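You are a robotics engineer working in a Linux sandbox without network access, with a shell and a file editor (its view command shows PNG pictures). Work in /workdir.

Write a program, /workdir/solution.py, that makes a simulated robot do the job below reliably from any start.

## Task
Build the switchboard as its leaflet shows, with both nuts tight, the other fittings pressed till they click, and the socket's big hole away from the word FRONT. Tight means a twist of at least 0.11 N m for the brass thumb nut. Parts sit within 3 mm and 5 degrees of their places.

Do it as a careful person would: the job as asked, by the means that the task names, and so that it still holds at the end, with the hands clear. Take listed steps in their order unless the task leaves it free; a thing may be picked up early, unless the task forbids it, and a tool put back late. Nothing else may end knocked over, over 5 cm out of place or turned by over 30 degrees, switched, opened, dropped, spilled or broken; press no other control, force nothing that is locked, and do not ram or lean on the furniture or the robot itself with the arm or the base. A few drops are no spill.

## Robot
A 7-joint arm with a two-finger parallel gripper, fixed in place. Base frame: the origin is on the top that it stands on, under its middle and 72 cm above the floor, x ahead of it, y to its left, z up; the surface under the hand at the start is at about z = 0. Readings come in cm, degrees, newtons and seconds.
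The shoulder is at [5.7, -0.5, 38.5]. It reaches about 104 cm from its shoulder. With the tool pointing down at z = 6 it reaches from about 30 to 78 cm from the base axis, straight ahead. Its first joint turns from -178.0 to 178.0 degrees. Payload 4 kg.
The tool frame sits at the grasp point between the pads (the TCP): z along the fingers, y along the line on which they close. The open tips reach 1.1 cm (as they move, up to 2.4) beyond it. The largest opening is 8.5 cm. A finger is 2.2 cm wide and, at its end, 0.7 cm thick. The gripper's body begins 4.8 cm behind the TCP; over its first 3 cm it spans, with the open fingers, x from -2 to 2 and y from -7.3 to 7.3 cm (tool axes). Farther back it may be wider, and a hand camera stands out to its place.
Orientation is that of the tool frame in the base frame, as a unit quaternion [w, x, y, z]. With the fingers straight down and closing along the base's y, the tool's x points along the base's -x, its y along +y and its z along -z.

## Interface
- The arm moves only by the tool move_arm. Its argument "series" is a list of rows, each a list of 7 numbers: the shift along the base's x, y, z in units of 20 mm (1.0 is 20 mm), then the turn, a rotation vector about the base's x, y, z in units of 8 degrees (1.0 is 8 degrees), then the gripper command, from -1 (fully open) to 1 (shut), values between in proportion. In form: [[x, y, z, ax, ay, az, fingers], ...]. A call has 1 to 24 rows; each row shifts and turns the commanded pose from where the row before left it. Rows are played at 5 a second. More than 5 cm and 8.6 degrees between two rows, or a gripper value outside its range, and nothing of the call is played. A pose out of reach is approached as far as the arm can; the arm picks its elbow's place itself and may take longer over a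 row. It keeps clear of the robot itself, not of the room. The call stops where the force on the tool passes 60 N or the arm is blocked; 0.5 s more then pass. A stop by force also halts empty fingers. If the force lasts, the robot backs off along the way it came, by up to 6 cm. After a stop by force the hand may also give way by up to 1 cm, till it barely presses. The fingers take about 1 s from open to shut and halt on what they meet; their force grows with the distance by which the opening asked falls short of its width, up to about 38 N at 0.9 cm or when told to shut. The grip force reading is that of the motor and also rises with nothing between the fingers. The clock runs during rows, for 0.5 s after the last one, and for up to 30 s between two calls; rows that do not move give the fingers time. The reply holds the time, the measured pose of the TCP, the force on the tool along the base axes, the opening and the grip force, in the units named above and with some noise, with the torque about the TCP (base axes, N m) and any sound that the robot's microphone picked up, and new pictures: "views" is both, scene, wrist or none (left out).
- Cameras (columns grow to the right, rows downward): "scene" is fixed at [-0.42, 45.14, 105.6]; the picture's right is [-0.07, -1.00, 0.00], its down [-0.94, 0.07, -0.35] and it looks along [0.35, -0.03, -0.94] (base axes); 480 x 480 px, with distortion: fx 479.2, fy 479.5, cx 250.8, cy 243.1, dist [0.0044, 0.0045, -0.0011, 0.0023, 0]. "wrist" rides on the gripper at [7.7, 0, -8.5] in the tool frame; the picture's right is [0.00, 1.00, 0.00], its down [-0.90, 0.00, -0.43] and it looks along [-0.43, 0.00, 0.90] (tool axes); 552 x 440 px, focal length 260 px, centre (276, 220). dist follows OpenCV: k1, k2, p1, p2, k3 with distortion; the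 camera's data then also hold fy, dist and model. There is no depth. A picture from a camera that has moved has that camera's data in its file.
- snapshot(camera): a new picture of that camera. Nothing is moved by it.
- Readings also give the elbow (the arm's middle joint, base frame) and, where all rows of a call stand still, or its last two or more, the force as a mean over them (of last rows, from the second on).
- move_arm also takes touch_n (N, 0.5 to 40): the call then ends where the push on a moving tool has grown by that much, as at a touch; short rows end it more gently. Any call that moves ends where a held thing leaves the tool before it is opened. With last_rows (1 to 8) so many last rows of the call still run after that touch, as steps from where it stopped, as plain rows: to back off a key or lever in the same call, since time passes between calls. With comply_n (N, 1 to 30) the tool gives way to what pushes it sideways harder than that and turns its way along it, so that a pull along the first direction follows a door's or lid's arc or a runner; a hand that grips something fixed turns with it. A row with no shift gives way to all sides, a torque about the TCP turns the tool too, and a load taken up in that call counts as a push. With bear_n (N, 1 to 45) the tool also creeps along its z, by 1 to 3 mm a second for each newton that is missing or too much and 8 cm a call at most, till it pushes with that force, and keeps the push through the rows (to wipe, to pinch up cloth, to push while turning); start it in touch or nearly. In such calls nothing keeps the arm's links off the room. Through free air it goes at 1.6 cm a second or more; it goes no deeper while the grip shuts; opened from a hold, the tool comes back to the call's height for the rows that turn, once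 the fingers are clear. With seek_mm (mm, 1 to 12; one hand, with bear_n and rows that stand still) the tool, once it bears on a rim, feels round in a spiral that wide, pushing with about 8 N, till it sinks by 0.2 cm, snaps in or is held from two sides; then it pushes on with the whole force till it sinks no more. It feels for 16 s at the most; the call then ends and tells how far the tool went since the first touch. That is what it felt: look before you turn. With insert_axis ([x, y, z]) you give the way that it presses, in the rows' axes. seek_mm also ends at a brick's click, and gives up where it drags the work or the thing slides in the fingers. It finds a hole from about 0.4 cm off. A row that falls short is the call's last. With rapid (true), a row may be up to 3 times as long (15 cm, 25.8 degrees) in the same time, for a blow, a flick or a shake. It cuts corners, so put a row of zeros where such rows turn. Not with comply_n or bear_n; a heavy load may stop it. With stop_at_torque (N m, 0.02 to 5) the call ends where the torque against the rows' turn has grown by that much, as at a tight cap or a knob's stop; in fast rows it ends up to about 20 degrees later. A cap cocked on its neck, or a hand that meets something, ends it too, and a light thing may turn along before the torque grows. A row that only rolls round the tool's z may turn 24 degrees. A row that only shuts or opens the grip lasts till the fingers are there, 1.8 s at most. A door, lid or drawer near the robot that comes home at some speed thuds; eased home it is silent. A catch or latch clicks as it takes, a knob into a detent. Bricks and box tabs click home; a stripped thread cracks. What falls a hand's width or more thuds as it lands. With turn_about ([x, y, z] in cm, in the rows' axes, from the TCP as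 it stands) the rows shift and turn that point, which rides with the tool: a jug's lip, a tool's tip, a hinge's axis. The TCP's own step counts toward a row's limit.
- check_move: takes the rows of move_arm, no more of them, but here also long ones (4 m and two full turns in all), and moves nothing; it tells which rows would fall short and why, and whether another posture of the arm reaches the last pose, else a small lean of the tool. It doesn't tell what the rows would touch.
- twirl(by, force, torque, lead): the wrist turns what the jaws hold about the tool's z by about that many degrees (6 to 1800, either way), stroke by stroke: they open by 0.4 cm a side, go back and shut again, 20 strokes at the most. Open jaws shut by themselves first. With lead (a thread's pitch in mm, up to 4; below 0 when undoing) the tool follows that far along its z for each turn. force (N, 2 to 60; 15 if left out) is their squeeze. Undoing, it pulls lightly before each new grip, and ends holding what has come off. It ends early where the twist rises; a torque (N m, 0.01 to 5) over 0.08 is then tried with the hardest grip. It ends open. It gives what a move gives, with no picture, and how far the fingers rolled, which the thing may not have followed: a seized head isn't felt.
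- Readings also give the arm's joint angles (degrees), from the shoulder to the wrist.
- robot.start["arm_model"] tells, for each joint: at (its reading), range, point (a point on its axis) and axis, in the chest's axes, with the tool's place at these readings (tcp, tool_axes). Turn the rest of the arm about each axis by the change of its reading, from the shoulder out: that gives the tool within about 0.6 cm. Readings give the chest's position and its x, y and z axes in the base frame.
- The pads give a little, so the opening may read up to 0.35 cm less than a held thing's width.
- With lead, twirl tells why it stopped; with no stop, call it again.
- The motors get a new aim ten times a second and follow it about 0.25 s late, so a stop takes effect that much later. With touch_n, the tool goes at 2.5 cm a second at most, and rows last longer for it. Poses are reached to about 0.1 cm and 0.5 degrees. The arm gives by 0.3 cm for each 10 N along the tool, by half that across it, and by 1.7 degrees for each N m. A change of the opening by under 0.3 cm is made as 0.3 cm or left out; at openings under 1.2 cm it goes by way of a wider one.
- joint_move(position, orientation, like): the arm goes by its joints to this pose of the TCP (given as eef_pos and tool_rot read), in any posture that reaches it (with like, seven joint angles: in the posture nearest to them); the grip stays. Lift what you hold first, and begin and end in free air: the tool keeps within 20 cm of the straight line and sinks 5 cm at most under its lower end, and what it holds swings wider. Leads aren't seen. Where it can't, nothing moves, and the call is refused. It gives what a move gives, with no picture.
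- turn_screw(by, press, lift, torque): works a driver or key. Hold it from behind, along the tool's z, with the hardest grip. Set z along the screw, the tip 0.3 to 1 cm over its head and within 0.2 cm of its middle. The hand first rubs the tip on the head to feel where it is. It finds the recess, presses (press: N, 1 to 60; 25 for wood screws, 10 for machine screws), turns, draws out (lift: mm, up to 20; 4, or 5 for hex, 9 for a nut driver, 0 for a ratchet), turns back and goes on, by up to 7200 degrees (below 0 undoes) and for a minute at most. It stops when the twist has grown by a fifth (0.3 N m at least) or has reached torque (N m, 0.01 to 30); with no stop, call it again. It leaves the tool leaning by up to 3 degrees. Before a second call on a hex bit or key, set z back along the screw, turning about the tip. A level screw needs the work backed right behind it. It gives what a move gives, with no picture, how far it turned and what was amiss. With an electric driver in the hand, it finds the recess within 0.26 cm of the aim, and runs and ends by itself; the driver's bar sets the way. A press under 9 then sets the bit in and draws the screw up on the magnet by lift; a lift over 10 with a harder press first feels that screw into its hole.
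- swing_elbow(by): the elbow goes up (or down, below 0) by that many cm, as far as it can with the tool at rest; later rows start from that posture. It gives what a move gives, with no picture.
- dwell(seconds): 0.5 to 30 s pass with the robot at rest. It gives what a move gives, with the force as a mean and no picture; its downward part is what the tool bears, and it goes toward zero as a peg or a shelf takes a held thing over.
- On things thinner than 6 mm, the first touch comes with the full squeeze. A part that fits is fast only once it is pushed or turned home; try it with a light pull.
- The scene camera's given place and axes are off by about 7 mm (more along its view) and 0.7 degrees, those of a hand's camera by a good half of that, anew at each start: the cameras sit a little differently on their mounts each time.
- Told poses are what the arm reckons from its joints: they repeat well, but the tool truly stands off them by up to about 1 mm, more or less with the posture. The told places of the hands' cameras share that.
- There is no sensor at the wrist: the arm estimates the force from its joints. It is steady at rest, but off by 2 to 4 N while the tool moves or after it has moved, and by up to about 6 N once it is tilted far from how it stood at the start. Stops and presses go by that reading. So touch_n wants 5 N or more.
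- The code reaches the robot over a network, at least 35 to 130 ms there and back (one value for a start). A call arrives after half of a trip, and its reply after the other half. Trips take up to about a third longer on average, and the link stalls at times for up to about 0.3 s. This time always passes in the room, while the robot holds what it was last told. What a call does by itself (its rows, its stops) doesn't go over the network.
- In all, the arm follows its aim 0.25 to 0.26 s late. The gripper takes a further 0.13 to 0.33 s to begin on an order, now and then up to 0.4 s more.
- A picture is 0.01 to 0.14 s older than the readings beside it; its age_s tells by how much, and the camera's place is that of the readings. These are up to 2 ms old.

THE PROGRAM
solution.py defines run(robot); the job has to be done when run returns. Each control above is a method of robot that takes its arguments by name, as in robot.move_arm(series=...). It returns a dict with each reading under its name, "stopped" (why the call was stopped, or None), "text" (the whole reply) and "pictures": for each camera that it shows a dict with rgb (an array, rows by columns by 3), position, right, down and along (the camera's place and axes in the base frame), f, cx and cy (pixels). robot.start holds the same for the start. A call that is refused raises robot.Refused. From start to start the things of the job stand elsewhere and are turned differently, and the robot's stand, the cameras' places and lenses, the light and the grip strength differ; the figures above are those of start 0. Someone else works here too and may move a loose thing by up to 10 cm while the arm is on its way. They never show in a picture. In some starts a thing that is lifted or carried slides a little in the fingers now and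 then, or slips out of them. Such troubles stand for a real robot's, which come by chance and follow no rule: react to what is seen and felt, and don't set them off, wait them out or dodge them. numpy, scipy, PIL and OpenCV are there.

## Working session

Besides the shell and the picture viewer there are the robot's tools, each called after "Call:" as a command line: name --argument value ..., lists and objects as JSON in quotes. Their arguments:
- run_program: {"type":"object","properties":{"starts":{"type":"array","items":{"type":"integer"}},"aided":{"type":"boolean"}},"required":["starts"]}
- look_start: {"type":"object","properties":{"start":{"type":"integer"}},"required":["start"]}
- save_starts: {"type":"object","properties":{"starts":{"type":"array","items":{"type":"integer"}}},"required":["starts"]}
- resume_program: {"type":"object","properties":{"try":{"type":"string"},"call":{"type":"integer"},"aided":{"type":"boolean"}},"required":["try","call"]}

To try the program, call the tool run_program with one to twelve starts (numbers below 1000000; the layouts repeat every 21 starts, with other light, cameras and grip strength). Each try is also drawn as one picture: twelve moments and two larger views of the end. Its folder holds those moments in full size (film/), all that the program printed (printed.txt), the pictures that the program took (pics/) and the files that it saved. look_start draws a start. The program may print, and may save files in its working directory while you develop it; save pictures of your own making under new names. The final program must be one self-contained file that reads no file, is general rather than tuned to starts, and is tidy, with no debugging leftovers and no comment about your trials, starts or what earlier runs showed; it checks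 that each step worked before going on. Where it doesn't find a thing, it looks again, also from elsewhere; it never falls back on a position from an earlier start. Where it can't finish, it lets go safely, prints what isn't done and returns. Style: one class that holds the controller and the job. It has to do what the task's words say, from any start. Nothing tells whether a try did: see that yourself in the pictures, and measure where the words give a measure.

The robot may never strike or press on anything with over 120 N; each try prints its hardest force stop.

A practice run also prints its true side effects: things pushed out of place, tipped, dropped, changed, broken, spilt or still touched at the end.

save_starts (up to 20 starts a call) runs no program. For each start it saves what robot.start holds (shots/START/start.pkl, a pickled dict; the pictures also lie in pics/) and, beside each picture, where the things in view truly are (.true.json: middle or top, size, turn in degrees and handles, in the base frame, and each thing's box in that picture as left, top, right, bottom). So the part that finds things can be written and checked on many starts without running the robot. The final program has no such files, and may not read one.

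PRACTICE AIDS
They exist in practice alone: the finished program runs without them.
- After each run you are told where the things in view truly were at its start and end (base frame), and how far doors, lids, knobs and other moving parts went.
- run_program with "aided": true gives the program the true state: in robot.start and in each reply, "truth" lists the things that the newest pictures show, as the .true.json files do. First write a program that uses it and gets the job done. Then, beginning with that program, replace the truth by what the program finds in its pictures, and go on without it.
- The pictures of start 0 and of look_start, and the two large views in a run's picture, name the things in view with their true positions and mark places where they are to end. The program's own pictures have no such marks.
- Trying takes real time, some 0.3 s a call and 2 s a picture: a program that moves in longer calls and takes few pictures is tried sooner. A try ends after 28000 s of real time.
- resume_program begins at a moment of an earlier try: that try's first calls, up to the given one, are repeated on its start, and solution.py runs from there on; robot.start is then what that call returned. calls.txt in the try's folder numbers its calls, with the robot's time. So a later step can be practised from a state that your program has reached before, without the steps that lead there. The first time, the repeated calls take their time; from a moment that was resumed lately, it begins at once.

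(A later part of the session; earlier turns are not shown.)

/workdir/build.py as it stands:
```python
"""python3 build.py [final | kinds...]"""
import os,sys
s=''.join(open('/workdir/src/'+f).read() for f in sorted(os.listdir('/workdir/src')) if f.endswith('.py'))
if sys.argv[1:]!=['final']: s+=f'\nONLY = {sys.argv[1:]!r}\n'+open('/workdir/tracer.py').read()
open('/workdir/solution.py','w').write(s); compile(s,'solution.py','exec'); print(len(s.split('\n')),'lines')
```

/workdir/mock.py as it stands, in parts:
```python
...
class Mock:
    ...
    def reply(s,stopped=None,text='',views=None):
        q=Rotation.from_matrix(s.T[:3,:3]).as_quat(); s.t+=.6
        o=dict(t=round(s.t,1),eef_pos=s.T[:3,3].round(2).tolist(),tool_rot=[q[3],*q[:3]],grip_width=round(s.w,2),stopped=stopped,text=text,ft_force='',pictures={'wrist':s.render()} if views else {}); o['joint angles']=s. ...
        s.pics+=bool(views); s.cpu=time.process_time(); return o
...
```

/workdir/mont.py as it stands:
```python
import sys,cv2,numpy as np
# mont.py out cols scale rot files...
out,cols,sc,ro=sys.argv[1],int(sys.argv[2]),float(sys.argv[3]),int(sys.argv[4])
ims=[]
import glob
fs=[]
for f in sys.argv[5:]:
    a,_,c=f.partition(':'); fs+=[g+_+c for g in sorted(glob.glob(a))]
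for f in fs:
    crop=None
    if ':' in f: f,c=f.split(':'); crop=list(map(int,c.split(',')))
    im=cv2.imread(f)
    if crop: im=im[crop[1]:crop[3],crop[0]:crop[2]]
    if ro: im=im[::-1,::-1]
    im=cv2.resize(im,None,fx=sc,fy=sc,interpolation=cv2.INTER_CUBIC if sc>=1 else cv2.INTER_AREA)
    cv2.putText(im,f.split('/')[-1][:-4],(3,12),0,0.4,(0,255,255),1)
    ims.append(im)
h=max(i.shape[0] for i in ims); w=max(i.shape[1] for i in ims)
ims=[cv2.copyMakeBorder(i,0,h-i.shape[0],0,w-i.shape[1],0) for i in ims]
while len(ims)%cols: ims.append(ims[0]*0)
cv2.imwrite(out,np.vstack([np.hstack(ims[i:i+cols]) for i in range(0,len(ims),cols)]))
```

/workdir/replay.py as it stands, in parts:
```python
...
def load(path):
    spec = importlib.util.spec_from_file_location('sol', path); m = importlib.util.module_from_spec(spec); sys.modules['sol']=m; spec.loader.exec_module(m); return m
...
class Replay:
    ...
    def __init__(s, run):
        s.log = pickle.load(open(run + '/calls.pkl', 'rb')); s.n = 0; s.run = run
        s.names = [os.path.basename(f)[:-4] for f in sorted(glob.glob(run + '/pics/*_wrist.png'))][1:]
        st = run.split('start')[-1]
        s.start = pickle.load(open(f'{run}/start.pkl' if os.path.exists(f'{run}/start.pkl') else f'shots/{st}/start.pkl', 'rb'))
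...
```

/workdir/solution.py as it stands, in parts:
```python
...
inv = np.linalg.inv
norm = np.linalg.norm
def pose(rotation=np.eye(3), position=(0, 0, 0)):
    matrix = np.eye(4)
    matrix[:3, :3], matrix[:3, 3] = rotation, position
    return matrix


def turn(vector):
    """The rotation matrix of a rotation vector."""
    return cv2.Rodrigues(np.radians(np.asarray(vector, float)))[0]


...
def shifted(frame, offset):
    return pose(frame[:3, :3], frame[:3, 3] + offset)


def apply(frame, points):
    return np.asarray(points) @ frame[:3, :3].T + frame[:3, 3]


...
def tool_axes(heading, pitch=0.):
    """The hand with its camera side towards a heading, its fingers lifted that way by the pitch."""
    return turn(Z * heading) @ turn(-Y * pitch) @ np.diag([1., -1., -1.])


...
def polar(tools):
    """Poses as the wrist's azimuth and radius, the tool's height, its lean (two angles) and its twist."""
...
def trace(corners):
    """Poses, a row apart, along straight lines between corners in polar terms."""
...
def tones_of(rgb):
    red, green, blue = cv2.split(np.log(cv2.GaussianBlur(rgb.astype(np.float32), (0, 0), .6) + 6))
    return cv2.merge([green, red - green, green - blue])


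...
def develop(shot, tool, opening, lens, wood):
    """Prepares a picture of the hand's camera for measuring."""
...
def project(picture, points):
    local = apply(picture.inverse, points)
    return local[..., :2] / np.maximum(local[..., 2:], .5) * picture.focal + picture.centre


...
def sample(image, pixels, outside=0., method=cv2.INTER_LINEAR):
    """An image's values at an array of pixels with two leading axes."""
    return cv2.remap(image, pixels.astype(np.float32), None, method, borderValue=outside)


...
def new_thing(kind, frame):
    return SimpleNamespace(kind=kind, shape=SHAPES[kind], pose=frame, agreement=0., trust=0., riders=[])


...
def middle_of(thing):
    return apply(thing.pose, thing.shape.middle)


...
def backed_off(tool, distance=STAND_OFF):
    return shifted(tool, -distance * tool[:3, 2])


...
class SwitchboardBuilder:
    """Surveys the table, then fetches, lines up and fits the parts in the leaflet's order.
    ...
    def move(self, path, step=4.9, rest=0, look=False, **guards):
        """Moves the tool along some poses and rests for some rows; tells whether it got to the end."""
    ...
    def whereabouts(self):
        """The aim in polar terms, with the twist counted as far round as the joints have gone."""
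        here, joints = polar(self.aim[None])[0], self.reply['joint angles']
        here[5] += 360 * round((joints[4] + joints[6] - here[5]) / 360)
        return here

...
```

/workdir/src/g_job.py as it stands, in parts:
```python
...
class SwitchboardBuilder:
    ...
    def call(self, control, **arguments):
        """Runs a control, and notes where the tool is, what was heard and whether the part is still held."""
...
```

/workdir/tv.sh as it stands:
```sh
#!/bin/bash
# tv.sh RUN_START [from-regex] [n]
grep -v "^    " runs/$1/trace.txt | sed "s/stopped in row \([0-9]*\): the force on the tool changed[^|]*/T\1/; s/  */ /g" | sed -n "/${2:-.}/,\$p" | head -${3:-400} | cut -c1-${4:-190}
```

```bash
cd /workdir && ./tv.sh 024_start3 "=== ('indicator" 24 200 | grep -v "follow_ass"; cat > tr.py <<'EOF'
import pickle,sys
# tr.py RUN name from to : truth of a thing over calls
L=pickle.load(open(f'runs/{sys.argv[1]}/calls.pkl','rb')); last=None
for i,(n,k,o) in enumerate(L,1):
    if int(sys.argv[3])<=i<=int(sys.argv[4]) and o.get('truth'):
        T=[(t['centre'],t['yaw'],t.get('tilt')) for t in o['truth'] if sys.argv[2] in t['name']]
        if T!=last: print(i,o['t'],o['eef_pos'],T); last=T
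EOF
python3 tr.py 024_start3 indicator 240 330 | tail -12; cat > pn.py <<'EOF'
import pickle,sys,glob,os
# pn.py RUN call... : picture file of the last picture at or before each call
L=pickle.load(open(f'runs/{sys.argv[1]}/calls.pkl','rb')); N=sorted(glob.glob(f'runs/{sys.argv[1]}/pics/*_wrist.png'),key=lambda f:int(os.path.basename(f).split('_')[0]))[1:]
I=[i for i,(n,k,o) in enumerate(L,1) if 'wrist' in o.get('pictures',{})]
for c in sys.argv[2:]:
    c,_,crop=c.partition(':'); print(N[max(j for j,i in enumerate(I) if i<=int(c))]+_+crop)
EOF
python3 mont.py v/a.png 3 .85 0 $(python3 pn.py 024_start1 383 387) $(python3 pn.py 024_start5 36 42 112 119)
```

```text
===== ('indicator', 2.35) t=799.1
#236 t799 plan_grasp() -> grasp[ 31. 35. 3. -14. 7. 65.] fin0 p-16 sk0 w4.5 c123 
#238 t803 travel() -> True P[36.62 11.46 9.48][-14. 8. 62.] q[ 53 45 27 124 -11 22 74] 
#238 t803 recognise() -> indicator[36.97 8.02 1.09] y95.8 up0.05 ag0.82 tr1.29 
#238 t803 plan_grasp() -> grasp[ 31. 35. 3. -14. 7. 65.] fin0 p-16 sk0 w4.5 c122 
 #241 move_ {'touch_n': 10} z2.74 F[-2.9, 2.0, 0.9] w6.09 
#243 t810 take() -> True w4.49 [-2.79 -0. 2.63] rot[54.17 -0. -0. ]
#243 t810 plan_set_down(2.35) -> P[10.27 38.49 3.49][71. -6. 85.] 
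 #246 swing q[ 44 21 15 107 -6 53 70]
#246 t817 unwind() -> True q[ 44 21 15 107 -6 53 70]
#246 t817 travel() -> False P[10.27 38.49 5.99][71. -6. 85.] q[ 44 21 15 107 -6 53 70] c318 max[ 53 114 61 141 43 27 144] end[-25 107 -44 129 -8 0 144] room-4@20/21 elbow[ 42. -17. 25.]
#246 t817 plan_set_down(2.35) -> P[15.47 29.55 3.49][ -30. 65. -155.] 
 #249 swing q[ 44 21 16 107 -6 53 70]
#249 t821 unwind() -> True q[ 44 21 16 107 -6 53 70]
#249 t821 travel() -> False P[15.47 29.55 5.99][ -30. 65. -155.] q[ 44 21 16 107 -6 53 70] c364 max[122 100 58 106 25 103 130] end[ 119 99 58 59 -24 103 -130] room-4@24/25 elbow[-15. 36. 32.]
#249 t821 plan_set_down(2.35) -> P[ 7.21 31.01 3.49][ 30. 65. 155.] 
 #251 move_ {} z14.41 F[0.2, 1.1, -2.8] w3.23 heard: thud | stopped in row 13: the held thing left the tool; the commanded pose is now the measured one
!! #251 t826 travel: the indicator slipped out of the fingers
#253 t830 travel() -> True P[27. 23.56 17.38][ 18. 10. 119.] q[ 21 32 -14 123 -17 37 131] 
#255 t834 travel() -> True P[16.83 26.84 19.5 ][ 0. 0. 82.] q[ 67 20 -1 132 1 28 82] 
#255 t834 take_stock([2], [16.71 28.21 0. ], 24) -> None 
#258 t845 travel() -> True P[ 13.82 -41.36 24.38][ 9. -18. 26.] q[-44 25 56 126 -59 37 82] 
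#260 t850 travel() -> True P[ 25.19 -33.38 34.5 ][0. 0. 0.] q[ -9 26 74 103 -26 71 30] 
240 804.3 [36.63, 10.95, 7.53] [([37.0, 8.0, 1.1], -84.0, 87)]
242 808.6 [36.79, 9.56, 2.75] [([36.9, 8.0, 1.1], -84.0, 86)]
243 809.8 [36.69, 10.34, 6.08] [([36.8, 8.8, 4.4], -84.0, 86)]Traceback (most recent call last):
  File "/workdir/tr.py", line 7, in <module>
    if T!=last: print(i,o['t'],o['eef_pos'],T); last=T
                        ~^^^^^
KeyError: 't'
```

View /workdir/v/a.png

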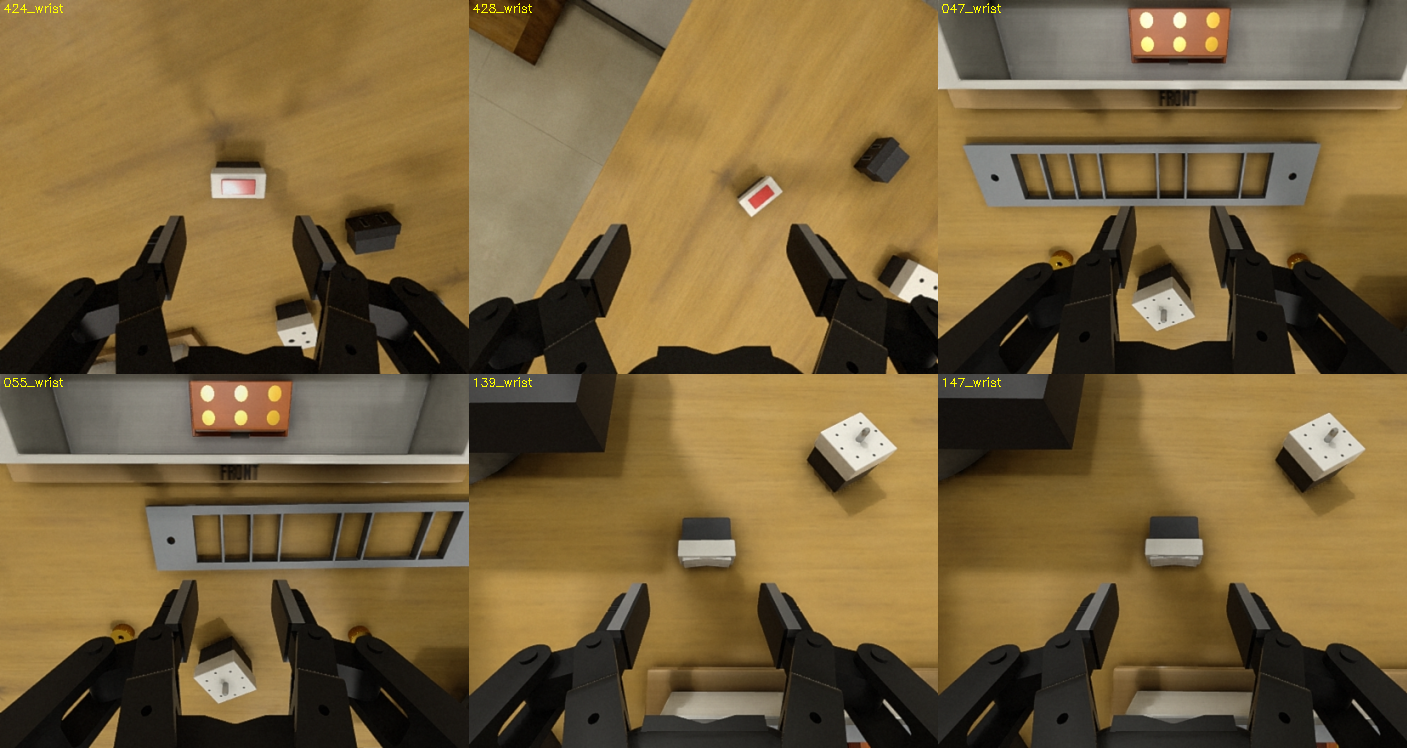

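```bash
cd /workdir && sed -i "s/o\['t'\],o\['eef_pos'\]/o.get('t'),o.get('eef_pos')/" tr.py && python3 tr.py 024_start3 indicator 244 560 | tail -8;  python3 - <<'EOF'
import pickle, numpy as np
from replay import load
m=load('solution.py')
L=pickle.load(open('runs/024_start5/calls.pkl','rb'))
for i in (114,115,122,128):
    n,k,o=L[i-1]; w,x,y,z=o['tool_rot']; T=m.pose(m.Rotation.from_quat([x,y,z,w]).as_matrix(),o['eef_pos'])
    print(i,o['eef_pos'],T[:3,2].round(2),T[:3,0].round(2),o['ft_force'],o['moment'],o['joint angles'])
print(m.apply(np.linalg.inv(T),np.array([[27.4,28.3,6.4],[30.2,27.6,7.4],[11.3,20.3,8.8],[7.9,41.2,4.6]])).round(1))
EOF
ls runs/024_start5/film runs/024_start3/film
```

```text
244 None None [([36.8, 8.7, 4.4], -84.0, 86)]
245 815.4 [39.79, 21.31, 27.98] [([39.9, 20.2, 26.0], -85.0, 71)]
248 820.0 [39.79, 21.4, 27.95] [([39.9, 20.3, 25.9], -85.0, 71)]
251 825.5 [17.14, 29.11, 14.41] [([4.5, 11.3, 2.2], -110.0, 83)]
114 [21.34, 28.4, 6.29] [-0.67 -0.01 -0.74] [-0.74 -0.01  0.67] [1.4, 1.9, 0.7] [-0.34, -0.14, 0.42] [4.8, 80.5, -57.7, 100.6, 35.7, 59.5, 107.0]
115 [19.85, 28.41, 4.59] [-0.66 -0.01 -0.75] [-0.75 -0.01  0.66] [2.7, 1.2, 0.2] [-0.29, 0.17, 0.32] [5.9, 81.5, -56.0, 102.8, 37.5, 55.4, 105.4]
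122 [20.0, 28.33, 4.66] [-0.67 -0.01 -0.75] [-0.75 -0.01  0.67] [3.4, 2.4, 0.5] [-0.33, 0.13, 0.4] [30.1, 63.3, -13.6, 103.6, -17.3, 48.6, 156.2]
128 [20.06, 28.41, 4.64] [-0.67 -0.   -0.75] [-0.75 -0.    0.67] [1.8, 2.7, -0.3] [-0.43, 0.08, 0.41] [29.6, 63.6, -14.3, 103.3, -16.6, 48.7, 155.2]
[[-4.3 -0.1 -6.2]
 [-5.7 -0.9 -8.8]
 [ 9.3 -8.1  2.8]
 [ 9.  12.8  8.1]]
runs/024_start3/film:
00_0s.png
01_30s.png
02_65s.png
03_102s.png
04_130s.png
05_165s.png
06_369s.png
07_594s.png
08_737s.png
09_1017s.png
10_1254s.png
11_1490s.png

runs/024_start5/film:
00_0s.png
01_19s.png
02_38s.png
03_65s.png
04_81s.png
05_99s.png
06_111s.png
07_131s.png
08_278s.png
09_417s.png
10_548s.png
11_624s.png
```

```bash
cd /workdir && python3 build.py final && cat >> solution.py <<'EOF'

def run(robot):
    b = SwitchboardBuilder(robot)
    def show(tag):
        o = b.reply; print(tag, o['eef_pos'], o['ft_force'], o.get('mean force'), o['moment'], (o['stopped'] or '')[:40])
    b.opening = 6.05
    axes = tool_axes(180, 42)
    goal = pose(axes, [18.1, 28.35, 2.6])
    hi = shifted(backed_off(goal, 7), 12 * Z)
    b.move(trace(np.array([b.whereabouts(), polar(hi[None])[0]])))
    b.move([backed_off(goal, 7)], step=2); b.move([backed_off(goal, 5)], step=2.5); show('start')
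    b.move([goal], step=.5, touch_n=10); show('fast')
    b.move([backed_off(goal, 5)], step=2.5)
    for d in np.arange(4, -.1, -.5):
        ok = b.move([backed_off(goal, d)], step=.25, rest=3); show(d)
        if norm(b.reply['ft_force']) > 12: break
    b.move([backed_off(goal, 5)], step=2.5)
    for dx in (2, 3.5):
        b.move([shifted(goal, [dx, 0, 6])], step=2); b.move([shifted(goal, [dx, 0, 0])], step=.3, touch_n=10); show(('down', dx))
        print(apply(inv(b.tool), np.array([[27.5, 28.35, 5.6], [30.3, 27.6, 7.4]])).round(2))
    b.move([shifted(goal, [3, 0, 8])], step=2)
EOF
```

```text
1712 lines
```

Call:
run_program --starts '[5]' --aided true

```text
start 5: the program ran to its end; ended at 37 s after 20 calls; force stops 0; side effects: none; picture: runs/025_start5/film.png
truly, at the start (base frame, cm): switchboard base middle [30.3, 40.0, 3.7], turned -90.0 degrees; grid frame middle [20.7, 42.8, 0.4], turned -90.0 degrees; terminal block middle [39.7, 57.9, 0.8], turned -126.0 degrees; brass thumb nut middle [11.2, 51.8, 0.5], turned 169.0 degrees; brass thumb nut middle [10.9, 27.3, 0.5], turned -76.0 degrees; rocker module middle [19.9, 64.8, 1.1], turned 78.0 degrees; rocker module middle [15.4, 73.6, 1.1], turned 92.0 degrees; rocker module middle [40.0, 11.0, 1.1], turned 168.0 degrees; fan regulator module middle [7.9, 41.2, 2.3], turned -150.0 degrees; red indicator module middle [32.8, 16.9, 1.1], turned -134.0 degrees; socket module middle [34.7, 76.2, 1.8], turned -118.0 degrees; black charger module middle [30.9, 68.3, 1.1], turned -164.0 degrees; cover plate middle [43.2, 35.2, 0.7], turned -89.0 degrees; regulator knob middle [20.3, 81.2, 0.8], turned 85.0 degrees; switchboard leaflet middle [57.9, 51.5, 13.3], turned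 -90.0 degrees; steel thumb nut middle [34.8, 8.5, 0.5], turned -90.0 degrees
truly, at the end (base frame, cm): switchboard base middle [30.3, 40.0, 3.7], turned -90.0 degrees; grid frame middle [20.3, 42.8, 0.4], turned -90.0 degrees; terminal block middle [39.7, 57.9, 0.8], turned -126.0 degrees; brass thumb nut middle [11.2, 51.8, 0.5], turned 169.0 degrees; brass thumb nut middle [10.9, 27.3, 0.5], turned -76.0 degrees; rocker module middle [19.9, 64.8, 1.1], turned 78.0 degrees; rocker module middle [15.4, 73.6, 1.1], turned 92.0 degrees; rocker module middle [40.0, 11.0, 1.1], turned 168.0 degrees; fan regulator module middle [7.9, 41.2, 2.3], turned -150.0 degrees; red indicator module middle [32.8, 16.9, 1.1], turned -134.0 degrees; socket module middle [34.7, 76.2, 1.8], turned -118.0 degrees; black charger module middle [30.9, 68.3, 1.1], turned -164.0 degrees; cover plate middle [43.2, 35.2, 0.7], turned -89.0 degrees; regulator knob middle [20.3, 81.2, 0.8], turned 85.0 degrees; steel thumb nut middle [28.8, 8.5, 0.5], turned -90.0 degrees; steel thumb nut middle [34.8, 8.5, 0.5], turned -90.0 degrees
start [21.43, 28.32, 6.26] [0.4, 1.4, -0.3] None [-0.24, -0.17, 0.22] 
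fast [18.4, 28.32, 2.94] [1.2, 1.5, 0.8] None [-0.18, 0.01, 0.16] stopped in row 11: the force on the tool
4.0 [20.81, 28.39, 5.52] [1.3, -0.1, -0.3] [1.4, -0.05, -0.29] [-0.03, -0.02, 0.09] 
3.5 [20.48, 28.39, 5.16] [2.3, 0.4, -0.3] [2.39, 0.34, -0.36] [-0.05, 0.08, 0.15] 
3.0 [20.17, 28.43, 4.79] [1.9, 1.2, 0.1] [1.77, 1.2, -0.02] [-0.18, -0.01, 0.11] 
2.5 [19.77, 28.41, 4.34] [0.7, -0.1, 0.5] [0.96, 0.08, 0.6] [0.0, -0.12, 0.12] 
2.0 [19.42, 28.42, 3.98] [2.6, 0.8, -1.2] [2.46, 0.74, -1.2] [-0.21, 0.27, 0.28] 
1.5 [19.15, 28.37, 3.64] [1.8, 0.6, -0.5] [1.92, 0.62, -0.57] [-0.26, 0.02, 0.18] 
1.0 [18.81, 28.39, 3.28] [0.8, 0.3, 1.1] [1.0, 0.28, 1.09] [-0.03, -0.27, 0.07] 
0.5 [18.53, 28.43, 2.96] [2.3, -0.7, 4.0] [2.58, -0.41, 3.72] [0.01, -0.19, 0.03] 
0.0 [18.42, 28.5, 2.91] [5.3, -0.8, 12.2] [5.37, -0.83, 12.29] [0.18, -0.48, -0.04] 
('down', 2) [20.06, 28.44, 3.99] [-0.6, 1.0, 0.5] None [-0.24, -0.23, 0.13] stopped in row 18: the force on the tool
[[-4.52 -0.08 -6.13]
 [-5.44 -0.83 -9.32]]
('down', 3.5) [21.83, 28.32, 3.88] [1.5, 1.0, 2.2] None [-0.13, -0.24, 0.27] stopped in row 18: the force on the tool
[[-3.05  0.05 -5.08]
 [-3.93 -0.69 -8.29]]
```

```bash
cd /workdir && python3 build.py final && cat >> solution.py <<'EOF'

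def run(robot):
    b = SwitchboardBuilder(robot)
    def go(T, **k): b.move(trace(np.array([b.whereabouts(), polar(T[None])[0]])), **k)
    b.opening = 3
    axes = tool_axes(190, 66)
    stud = np.array([30.25, 27.7, 7.4])
    first = True
    for zt in (-5, -7, -8, -9, -10.5, -12, -14, -17):
        def at(xt): return pose(axes, stud - axes @ [xt, 0, zt])
        if first: go(shifted(at(-9), 8 * Z)); first = False
        b.move([at(-8.5)], step=1.5, rest=2)
        b.move([at(-2)], step=.25, touch_n=7)
        print(zt, apply(inv(b.tool), np.array([stud, [27.5, 27.7, 5.6], [33.05, 27.7, 5.6]])).round(2).tolist(), b.reply['eef_pos'], (b.reply['stopped'] or '')[:30])
        b.move([at(-8.5)], step=1.5)
    b.move([shifted(b.aim, 15 * Z)])
    T = pose(np.c_[[-.5, .87, 0], [0, 0, -1.], [-.87, -.5, 0]][:, [0, 1, 2]], [15, 25, 55])
    u, _, vt = np.linalg.svd(np.c_[[.6, -.8, 0], [0, 0, 1.], [0, 0, 0]] + np.outer([.8, .6, 0], Z)); R = u @ vt
    if np.linalg.det(R) < 0: R[:, 1] *= -1
    go(pose(tool_axes(50, 0), [30, 35, 35]))
    b.move([pose(tool_axes(50, 80), [38, 52, 62])]); 
    for k in (1, -1):
        b.move([pose(tool_axes(50, 80) @ turn(Z * 45 * k), [38, 52, 62]), pose(tool_axes(50, 80) @ turn(Z * 90 * k), [38, 52, 62])], rest=3)
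        robot.snapshot(camera='scene'); print(b.tool.round(2).tolist())
        b.move([pose(tool_axes(50, 80), [38, 52, 62])])
EOF
```

```text
1712 lines
```

Call:
run_program --starts '[5]' --aided true

```text
start 5: the program ran to its end; ended at 84 s after 37 calls; force stops 0; side effects: none; picture: runs/026_start5/film.png
truly, at the start (base frame, cm): switchboard base middle [30.3, 40.0, 3.7], turned -90.0 degrees; grid frame middle [20.7, 42.8, 0.4], turned -90.0 degrees; terminal block middle [39.7, 57.9, 0.8], turned -126.0 degrees; brass thumb nut middle [11.2, 51.8, 0.5], turned 169.0 degrees; brass thumb nut middle [10.9, 27.3, 0.5], turned -76.0 degrees; rocker module middle [19.9, 64.8, 1.1], turned 78.0 degrees; rocker module middle [15.4, 73.6, 1.1], turned 92.0 degrees; rocker module middle [40.0, 11.0, 1.1], turned 168.0 degrees; fan regulator module middle [7.9, 41.2, 2.3], turned -150.0 degrees; red indicator module middle [32.8, 16.9, 1.1], turned -134.0 degrees; socket module middle [34.7, 76.2, 1.8], turned -118.0 degrees; black charger module middle [30.9, 68.3, 1.1], turned -164.0 degrees; cover plate middle [43.2, 35.2, 0.7], turned -89.0 degrees; regulator knob middle [20.3, 81.2, 0.8], turned 85.0 degrees; switchboard leaflet middle [57.9, 51.5, 13.3], turned -90.0 degrees; steel thumb nut middle [34.8, 8.5, 0.5], turned -90.0 degrees
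truly, at the end (base frame, cm): switchboard base middle [30.3, 40.0, 3.7], turned -90.0 degrees; grid frame middle [20.7, 42.8, 0.4], turned -90.0 degrees; terminal block middle [39.7, 57.9, 0.8], turned -126.0 degrees; brass thumb nut middle [11.2, 51.8, 0.5], turned 169.0 degrees; brass thumb nut middle [10.9, 27.3, 0.5], turned -76.0 degrees; rocker module middle [19.9, 64.8, 1.1], turned 78.0 degrees; rocker module middle [15.4, 73.6, 1.1], turned 92.0 degrees; rocker module middle [40.0, 11.0, 1.1], turned 168.0 degrees; fan regulator module middle [7.9, 41.2, 2.3], turned -150.0 degrees; red indicator module middle [32.8, 16.9, 1.1], turned -134.0 degrees; socket module middle [34.7, 76.2, 1.8], turned -118.0 degrees; black charger module middle [30.9, 68.3, 1.1], turned -164.0 degrees; cover plate middle [43.2, 35.2, 0.7], turned -89.0 degrees; regulator knob middle [20.3, 81.2, 0.8], turned 85.0 degrees
-5 [[-1.98, -0.03, -4.94], [-2.53, 0.45, -1.73], [-4.75, -0.51, -6.73]] [25.01, 26.8, 7.21] 
-7 [[-2.69, -0.12, -6.9], [-3.19, 0.36, -3.69], [-5.48, -0.6, -8.65]] [22.95, 26.54, 6.95] stopped in row 2: the force on
-8 [[-3.21, -0.08, -7.99], [-3.76, 0.39, -4.78], [-5.97, -0.56, -9.78]] [21.76, 26.29, 7.11] stopped in row 24: the force o
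-9 [[-5.35, -0.02, -9.06], [-5.92, 0.46, -5.86], [-8.1, -0.5, -10.87]] [19.96, 25.92, 8.69] stopped in row 15: the force o
-10.5 [[-5.32, -0.01, -10.51], [-5.86, 0.47, -7.3], [-8.09, -0.49, -12.29]] [18.66, 25.66, 7.97] stopped in row 16: the force o
-12 [[-5.32, -0.05, -11.84], [-5.83, 0.42, -8.62], [-8.1, -0.54, -13.59]] [17.46, 25.52, 7.3] stopped in row 16: the force o
-14 [[-4.89, -0.06, -14.05], [-5.46, 0.43, -10.85], [-7.64, -0.55, -15.86]] [15.64, 25.14, 6.28] stopped in row 17: the force o
-17 [[-3.67, 0.13, -16.43], [-4.04, 0.58, -13.19], [-6.52, -0.33, -18.07]] [14.19, 24.9, 3.21] stopped in row 4: the force on
[[0.76, -0.11, 0.63, 37.98], [-0.64, -0.13, 0.75, 51.96], [-0.0, -0.98, -0.18, 62.1], [0.0, 0.0, 0.0, 1.0]]
[[-0.77, 0.11, 0.63, 37.98], [0.64, 0.13, 0.76, 52.01], [0.0, 0.99, -0.17, 62.05], [0.0, 0.0, 0.0, 1.0]]
```

```bash
cd /workdir && ls runs/026_start5/pics | grep scene.png; python3 mont.py v/a.png 2 1.5 0 $(ls runs/026_start5/pics/*_scene.png | tail -2)
```

```text
000_scene.png
043_scene.png
047_scene.png
```

View /workdir/v/a.png

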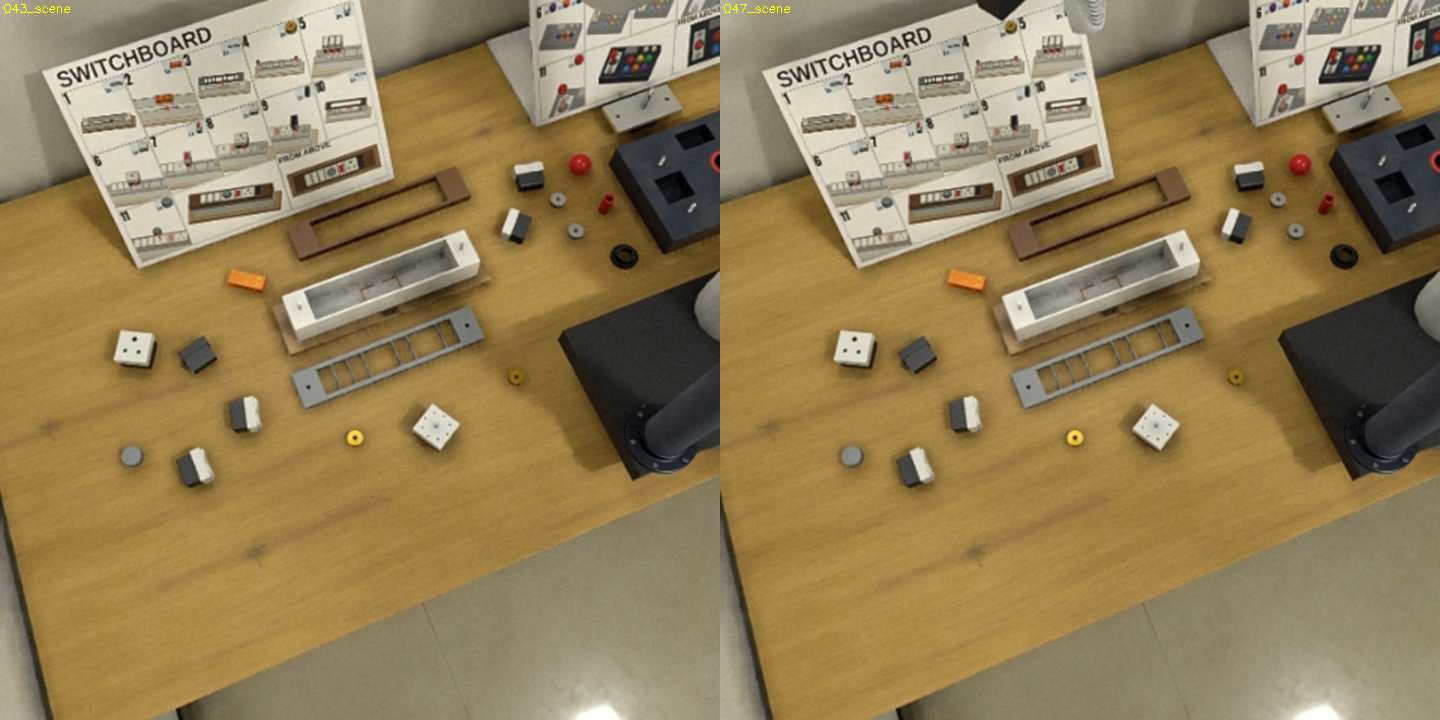

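```bash
cd /workdir && for s in 1 2 3 4 5 6 7 12; do echo runs/024_start$s; done | xargs -P2 -I{} python3 replay.py {}/solution.py {} 2>&1 | grep "^runs\|diverg" | tr '\n' ';'; cat > h6.py <<'EOF'
import pickle, glob, numpy as np, sys
from replay import load
m = load('solution.py'); np.set_printoptions(precision=2, suppress=True, linewidth=200)
R = [d for f in sorted(glob.glob('runs/*/recs.pkl')) for d in pickle.load(open(f, 'rb'))]
seen = set(); out = {}
for d in R:
    if d['kind'] not in ('rocker', 'indicator') or not d['truth']: continue
    th = m.new_thing(d['kind'], d['pose']); p = m.middle_of(th)
    t = min(d['truth'], key=lambda t: np.linalg.norm(np.array(t['centre']) - p))
    key = (d['run'], tuple(t['centre']), t['yaw'])
    if key in seen: continue
    seen.add(key)
    P = m.develop(d['shot'], d['tool'], d['opening'], d['lens'], d['wood'])
    pts = m.apply(th.pose, [(x, y, 3.72) for x in (-.45, 0, .45) for y in np.linspace(-1.2, 1.2, 9)])
    ray = P.camera[:3, 3] - pts.mean(0); facing = ray @ th.pose[:3, 2] / np.linalg.norm(ray)
    tones = m.sample(m.tones_of(P.rgb), m.project(P, pts)[None])[0] - P.wood
    out.setdefault(t['name'][:3], []).append((round(float(facing), 2), round(float(np.percentile(tones[:, 1], 80)), 2), d['kind'][0]))
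for k, v in out.items(): print(k, ' '.join(f'{a}:{b}{c}' for a, b, c in sorted(v)))
EOF
python3 h6.py
```

```text
runs/024_start2 13 385 385;runs/024_start3 8 558 558;runs/024_start1 15 929 929;runs/024_start5 4 143 143;runs/024_start4 14 374 374;diverged at 90 check_move swing_elbow;runs/024_start7 4 90 1623;runs/024_start6 16 368 368;runs/024_start12 13 368 368;
Still running in the background as job /tmp/bash_jobs.1000/0d6316d8c89e (pid 6152).
```

```bash
cd /workdir && tail -n +1 /tmp/bash_jobs.1000/0d6316d8c89e/stdout | tail -2 | sed 's/.*368 368;//'; sed -i "s|sorted(glob.glob(run + '/pics/\*_wrist.png'))|sorted(glob.glob(run + '/pics/*_wrist.png'), key=lambda f: int(os.path.basename(f).split('_')[0]))|" replay.py
```

```text
roc -0.72:-0.18r -0.41:-0.2i -0.4:-0.22r -0.11:-0.19r -0.11:-0.19r -0.11:-0.18r -0.1:-0.2r -0.1:-0.2r -0.08:-0.19r -0.08:-0.18r -0.08:-0.17r -0.03:-0.19r 0.29:-0.14r 0.31:-0.14r 0.31:-0.13r 0.31:-0.09r 0.32:-0.13r 0.32:-0.12r 0.32:-0.12r 0.33:-0.13r 0.65:-0.18r 0.65:-0.13r 0.65:-0.1r 0.66:-0.14r 0.66:-0.12r 0.66:-0.1r 0.66:-0.09r 0.66:-0.09r 0.66:-0.05r 0.67:-0.15r 0.67:-0.12r 0.67:-0.09r 0.67:-0.08r 0.68:-0.11r 0.75:-0.17r 0.75:-0.14r 0.76:-0.23r 0.76:-0.15r 0.76:-0.13r 0.76:-0.11r 0.76:-0.09r 0.83:-0.22r 0.83:-0.2r 0.83:-0.18r 0.84:-0.21r 0.84:-0.21r 0.84:-0.07r 0.85:-0.21r 0.85:-0.18r 0.85:-0.11r 0.86:-0.13r 0.86:-0.08r 0.87:-0.2r 0.87:-0.12r 0.89:-0.23r 0.89:-0.23r 0.89:-0.21r 0.89:-0.21r 0.89:-0.2r 0.9:-0.24r 0.9:-0.2r 0.91:-0.24r 0.91:-0.21r 0.91:-0.21r 0.91:-0.21r 0.91:-0.21r 0.91:-0.21r 0.91:-0.2r 0.91:-0.2r 0.91:-0.2r 0.91:-0.2r 0.91:-0.2r 0.92:-0.21r 0.92:-0.21r 0.92:-0.21r 0.92:-0.2r 0.95:-0.22r 0.95:-0.21r 0.96:-0.22r
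red -0.53:-0.2r -0.47:-0.07i -0.11:-0.02i 0.65:1.36i 0.65:1.36i 0.66:1.34i 0.66:1.39i 0.66:1.41i 0.67:1.51i 0.68:1.42i 0.76:1.33i 0.81:1.09i 0.86:1.27i 0.9:0.18r 0.91:0.46i 0.95:1.45i 0.96:1.42i 0.97:1.4i 0.99:1.33i 0.99:1.4i
```

```bash
cd /workdir && grep -B16 "could not be lined" runs/024_start1/trace.txt | sed 's/  */ /g' | cut -c1-200 | grep -v "plan_\|follow_"; for s in 2 4 6 12; do echo "-- $s"; grep -h "insert()\|seek_mm" runs/024_start$s/trace.txt | sed 's/.*left//; s/.*first touch:/ SEEK/; s/|.*//' | tr -d '\n' | sed 's/  */ /g'; echo; grep -c "touch_n': 30" runs/024_start$s/trace.txt; done
```

```text
-- 2
[-0.04 0. 0.18][-0.01 -0.03 -0.01][-0.04 -0.03 0.03][-0.01 -0.03 0.05][-0.02 -0.06 0.08][0.02 0.03 0.09][0.02 0.03 0.99][-0. -0.05 0.12][0.04 0. 0.14][0.02 0.01 0.08][ 0.05 -0.04 0.91][-0.01 -0.08 0.14][0.07 0.02 0.14]
3
-- 4
[-0.04 0.01 0.04][ 0.04 0.04 -0. ] SEEK [0.02, -0.31, -0.03][-0.07 -0.31 -0.03][ 0.05 -0.02 0.02][ 0.01 -0.03 0.02][ 0.03 -0.01 0.12][0.08 0. 1.03][0.03 0.02 0.13][ 0. -0. 1.08][0.06 0.05 0.12][ 0.02 -0.04 0.41][-0.02 0.06 0.07][0.02 0.03 0.1 ]
4
-- 6
[-0.01 0.01 0.13][ 0.01 -0. -0.01][-0.03 -0.03 0.03][ 0.02 -0. 0.03][0.02 0.07 0.22][0.03 0. 0.09][0. 0.04 1.01][0.06 0.04 0.13][-0.05 -0.1 0.78][-0.01 -0. 0.11][0.04 0.04 0.76][-0.01 0.06 0.14][0.03 0.07 0.25]
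2
-- 12
[ 0.03 -0.05 0.2 ][ 0.02 -0.01 0.02][ 0.09 -0.09 0.04][0.01 0.06 0.06][-0.01 -0.1 0.94][-0.02 -0. 0.76][ 0.01 -0.13 0.6 ][ 0.04 -0.01 0.17][ 0.02 -0.05 0.96][ 0.04 -0.04 0.11][0.03 0.02 0.06][ 0.04 -0.14 0.19][ 0.03 -0.01 0.24]
4
```

```bash
cd /workdir && for s in 2 4 12; do echo "-- $s"; ./tv.sh 024_start$s . 999 150 | awk '/=====/{name=$0; buf=""} /insert\(\)/{on=1} on{buf=buf"\n"$0} /press_home/{on=0; if (buf ~ /touch_n.: 30/) print name buf; buf=""}' | grep -v "push(\|tighten\|complete\|travel\|plan_\|recog\|take\|settle\|measure\|follow\|twirl"; done | sed "s/{'touch_n': /t/; s/move_ //" | head -90;  grep -n "lined" runs/024_start1/printed.txt; grep -c . runs/024_start1/trace.txt
```

```text
-- 2
===== ('rocker', -4.7) t=683.4
#187 t726 insert() -> True left[0.02 0.03 0.99]
 #188 t20} z9.92 F[-0.3, -0.6, 1.2] w4.47 T9
 #193 t6} z10.67 F[-0.9, -1.2, 2.1] w0.0 T9
 #194 t30} z10.54 F[-1.2, -1.3, 3.2] w0.0 heard: snap | T12
#196 t742 press_home() -> True 
===== ('charger', 9.4) t=886.7
#310 t965 insert() -> True left[ 0.05 -0.04 0.91]
 #311 t20} z9.82 F[-0.8, -2.1, 4.0] w4.47 T8
 #316 t6} z10.32 F[0.4, -1.3, 1.3] w0.0 T9
 #317 t30} z10.19 F[-0.4, -2.6, 2.3] w0.0 heard: snap | T10
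#319 t980 press_home() -> True 
===== ('cover', 0) t=980.2
#345 t1029 insert() -> True left[-0.01 -0.08 0.14]
 #346 t20} z8.75 F[-0.4, -2.2, 3.2] w5.8 T7
 #351 t6} z9.99 F[-0.4, -0.6, 2.8] w4.72 T9
 #352 t30} z9.89 F[-0.5, -1.9, 4.0] w4.47 heard: snap | T12
#354 t1044 press_home() -> True 
-- 4
===== ('rocker', -4.7) t=751.1
#231 t869 insert() -> True left[0.08 0. 1.03]
 #232 t20} z9.03 F[-1.1, -1.5, 1.9] w4.48 T14
 #237 t6} z10.61 F[0.0, 0.0, 2.0] w0.0 T9
 #238 t30} z10.49 F[-0.4, 0.6, 4.3] w0.0 heard: snap | T11
#240 t885 press_home() -> True 
===== ('indicator', 2.35) t=915.7
#269 t939 insert() -> True left[ 0. -0. 1.08]
 #270 t20} z9.9 F[-1.2, -0.7, 3.1] w4.48 T7
 #275 t6} z10.52 F[-0.3, -0.4, 5.3] w0.0 
 #276 t30} z10.44 F[-1.0, 1.0, 4.8] w0.0 heard: snap | T10
#278 t953 press_home() -> True 
===== ('charger', 9.4) t=986.0
#325 t1049 insert() -> True left[ 0.02 -0.04 0.41]
 #326 t20} z9.08 F[-0.3, -0.6, 0.3] w4.48 heard: pop | T8
 #331 t6} z10.43 F[0.5, -0.1, 0.9] w0.0 T9
 #332 t30} z10.34 F[-0.5, 1.0, 2.5] w0.0 heard: snap, snap | T9
#334 t1064 press_home() -> True 
===== ('cover', 0) t=1063.9
#346 t1085 insert() -> True left[-0.02 0.06 0.07]
 #347 t20} z8.7 F[-1.7, 3.2, 1.7] w5.8 T6
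 #352 t6} z10.09 F[-0.9, 1.2, 1.4] w4.72 T9
 #353 t30} z10.01 F[-2.3, -1.5, 7.1] w4.4 heard: snap | T10
#355 t1101 press_home() -> True 
-- 12
===== ('rocker', -7.050000000000001) t=649.5
#172 t699 insert() -> True left[-0.02 -0. 0.76]
 #173 t20} z9.94 F[-0.8, 0.6, 2.5] w4.49 T7
 #178 t6} z10.66 F[-0.3, 0.0, 1.0] w0.0 T9
 #179 t30} z10.53 F[-0.9, 0.7, 2.9] w0.0 heard: snap | T10
#181 t714 press_home() -> True 
===== ('rocker', -4.7) t=713.7
#205 t757 insert() -> True left[ 0.01 -0.13 0.6 ]
 #206 t20} z9.38 F[-0.2, -0.9, 0.6] w4.52 heard: pop | T8
 #211 t6} z10.64 F[-1.7, 1.7, 3.4] w0.0 
 #212 t30} z10.52 F[-2.2, 1.6, 3.2] w0.0 heard: snap | T11
#214 t772 press_home() -> True 
===== ('indicator', 2.35) t=815.1
#270 t882 insert() -> True left[ 0.02 -0.05 0.96]
 #271 t20} z9.95 F[-0.9, -1.1, 2.4] w4.49 T7
 #276 t6} z10.52 F[-2.5, 0.6, 0.2] w0.0 T9
 #277 t30} z10.39 F[-2.2, 0.7, 1.3] w0.0 heard: snap | T10
#279 t896 press_home() -> True 
===== ('cover', 0) t=1003.6
#341 t1025 insert() -> True left[ 0.04 -0.14 0.19]
 #342 t20} z8.68 F[-1.5, 0.8, 1.6] w5.8 T5
 #347 t6} z10.1 F[-2.0, 0.7, 1.5] w4.72 T9
 #348 t30} z9.91 F[-1.9, 0.6, 0.4] w5.32 heard: snap, pop | T10
 #349 {} z9.98 F[-1.5, -0.2, 0.7] w4.76 heard: snap
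#350 t1040 press_home() -> True 
3:Setback: the rocker could not be lined up.
1883
```

```bash
cd /workdir && grep -h -o "heard: [a-z, ]*" runs/02[14]*/trace.txt runs/019*/trace.txt | sort | uniq -c; grep -n "pop" runs/02[14]*/trace.txt | cut -c1-140; python3 - <<'EOF'
import pickle
for run,lo,hi in (('024_start12',140,368),('024_start2',100,385)):
    L=pickle.load(open(f'runs/{run}/calls.pkl','rb')); last=None
    for i,(n,k,o) in enumerate(L,1):
        if lo<=i<=hi and o.get('truth'):
            T=[(t['centre'][2],t['foot_top_z'][0]) for t in sorted(o['truth'],key=lambda t:-t['centre'][1]) if 'module' in t['name'] and 5.5<t['centre'][2]<6.8 and abs(t['centre'][0]-30)<1.5]
            if T!=last: print(i,' '.join(f'{a}/{b}' for a,b in T),end=' | '); last=T
    print()
EOF
```

```text
      1 heard: pop
      3 heard: pop 
      2 heard: snap
     76 heard: snap 
      1 heard: snap, pop 
      1 heard: snap, snap 
      2 heard: thud 
runs/024_start12/trace.txt:210:  #206 move_ {'touch_n': 20} z9.38 F[-0.2, -0.9, 0.6] w4.52 heard: pop | stopped in row 8: the force on the t
runs/024_start12/trace.txt:350:  #348 move_ {'touch_n': 30} z9.91 F[-1.9, 0.6, 0.4] w5.32 heard: snap, pop | stopped in row 10: the force on
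runs/024_start2/trace.txt:145:  #129 move_ {} z9.02 F[-0.2, -1.3, 0.5] w5.67 heard: pop
runs/024_start4/trace.txt:318:  #326 move_ {'touch_n': 20} z9.08 F[-0.3, -0.6, 0.3] w4.48 heard: pop | stopped in row 8: the force on the to
runs/024_start6/trace.txt:272:  #277 move_ {'touch_n': 20} z9.69 F[-0.7, 0.5, 1.3] w4.48 heard: pop | stopped in row 8: the force on the too
140  | 143 6.2/4.2 | 175 6.2/4.2 6.3/4.3 | 179 6.2/4.2 6.1/4.2 | 180 6.2/4.2 6.2/4.2 | 205 6.2/4.2 6.2/4.2 6.7/4.8 | 206 6.2/4.2 6.1/4.2 6.4/4.4 | 207 6.2/4.2 6.2/4.2 6.4/4.5 | 208 6.2/4.2 6.3/4.3 6.3/4.3 | 212 6.2/4.2 6.3/4.3 6.1/4.2 | 214 6.2/4.2 6.3/4.3 6.2/4.2 | 236 6.2/4.2 6.3/4.3 6.2/4.2 6.7/4.3 | 237 6.2/4.2 6.3/4.3 6.2/4.2 6.5/4.2 | 273 6.2/4.2 6.3/4.3 6.2/4.2 6.5/4.2 6.2/4.3 | 277 6.2/4.2 6.3/4.3 6.2/4.2 6.5/4.2 6.1/4.2 | 292 6.2/4.2 6.3/4.3 6.2/4.2 6.5/4.2 6.1/4.2 6.1/4.3 | 293 6.2/4.2 6.3/4.3 6.2/4.2 6.5/4.2 6.1/4.2 6.0/4.2 | 325 6.2/4.2 6.3/4.3 6.2/4.2 6.5/4.2 6.1/4.2 6.0/4.2 6.1/4.3 | 326 6.2/4.2 6.3/4.3 6.2/4.2 6.5/4.2 6.1/4.2 6.0/4.2 6.0/4.2 | 
100  | 126 6.3/4.3 | 127 6.2/4.2 | 129 6.3/4.3 | 159 6.3/4.3 6.3/4.3 | 160 6.3/4.3 6.2/4.2 | 190 6.3/4.3 6.2/4.2 6.3/4.3 | 194 6.3/4.3 6.2/4.2 6.1/4.2 | 196 6.3/4.3 6.2/4.2 6.2/4.2 | 208 6.3/4.3 6.2/4.2 6.2/4.2 6.7/4.3 | 209 6.3/4.3 6.2/4.2 6.2/4.2 6.5/4.2 | 250 6.3/4.3 6.2/4.2 6.2/4.2 6.5/4.2 6.2/4.3 | 251 6.3/4.3 6.2/4.2 6.2/4.2 6.5/4.2 6.1/4.2 | 267 6.3/4.3 6.2/4.2 6.2/4.2 6.5/4.2 6.1/4.2 6.1/4.3 | 268 6.3/4.3 6.2/4.2 6.2/4.2 6.5/4.2 6.1/4.2 6.0/4.2 | 313 6.3/4.3 6.2/4.2 6.2/4.2 6.5/4.2 6.1/4.2 6.0/4.2 6.1/4.3 | 317 6.3/4.3 6.2/4.2 6.2/4.2 6.5/4.2 6.1/4.2 6.0/4.2 6.0/4.2 | 
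```

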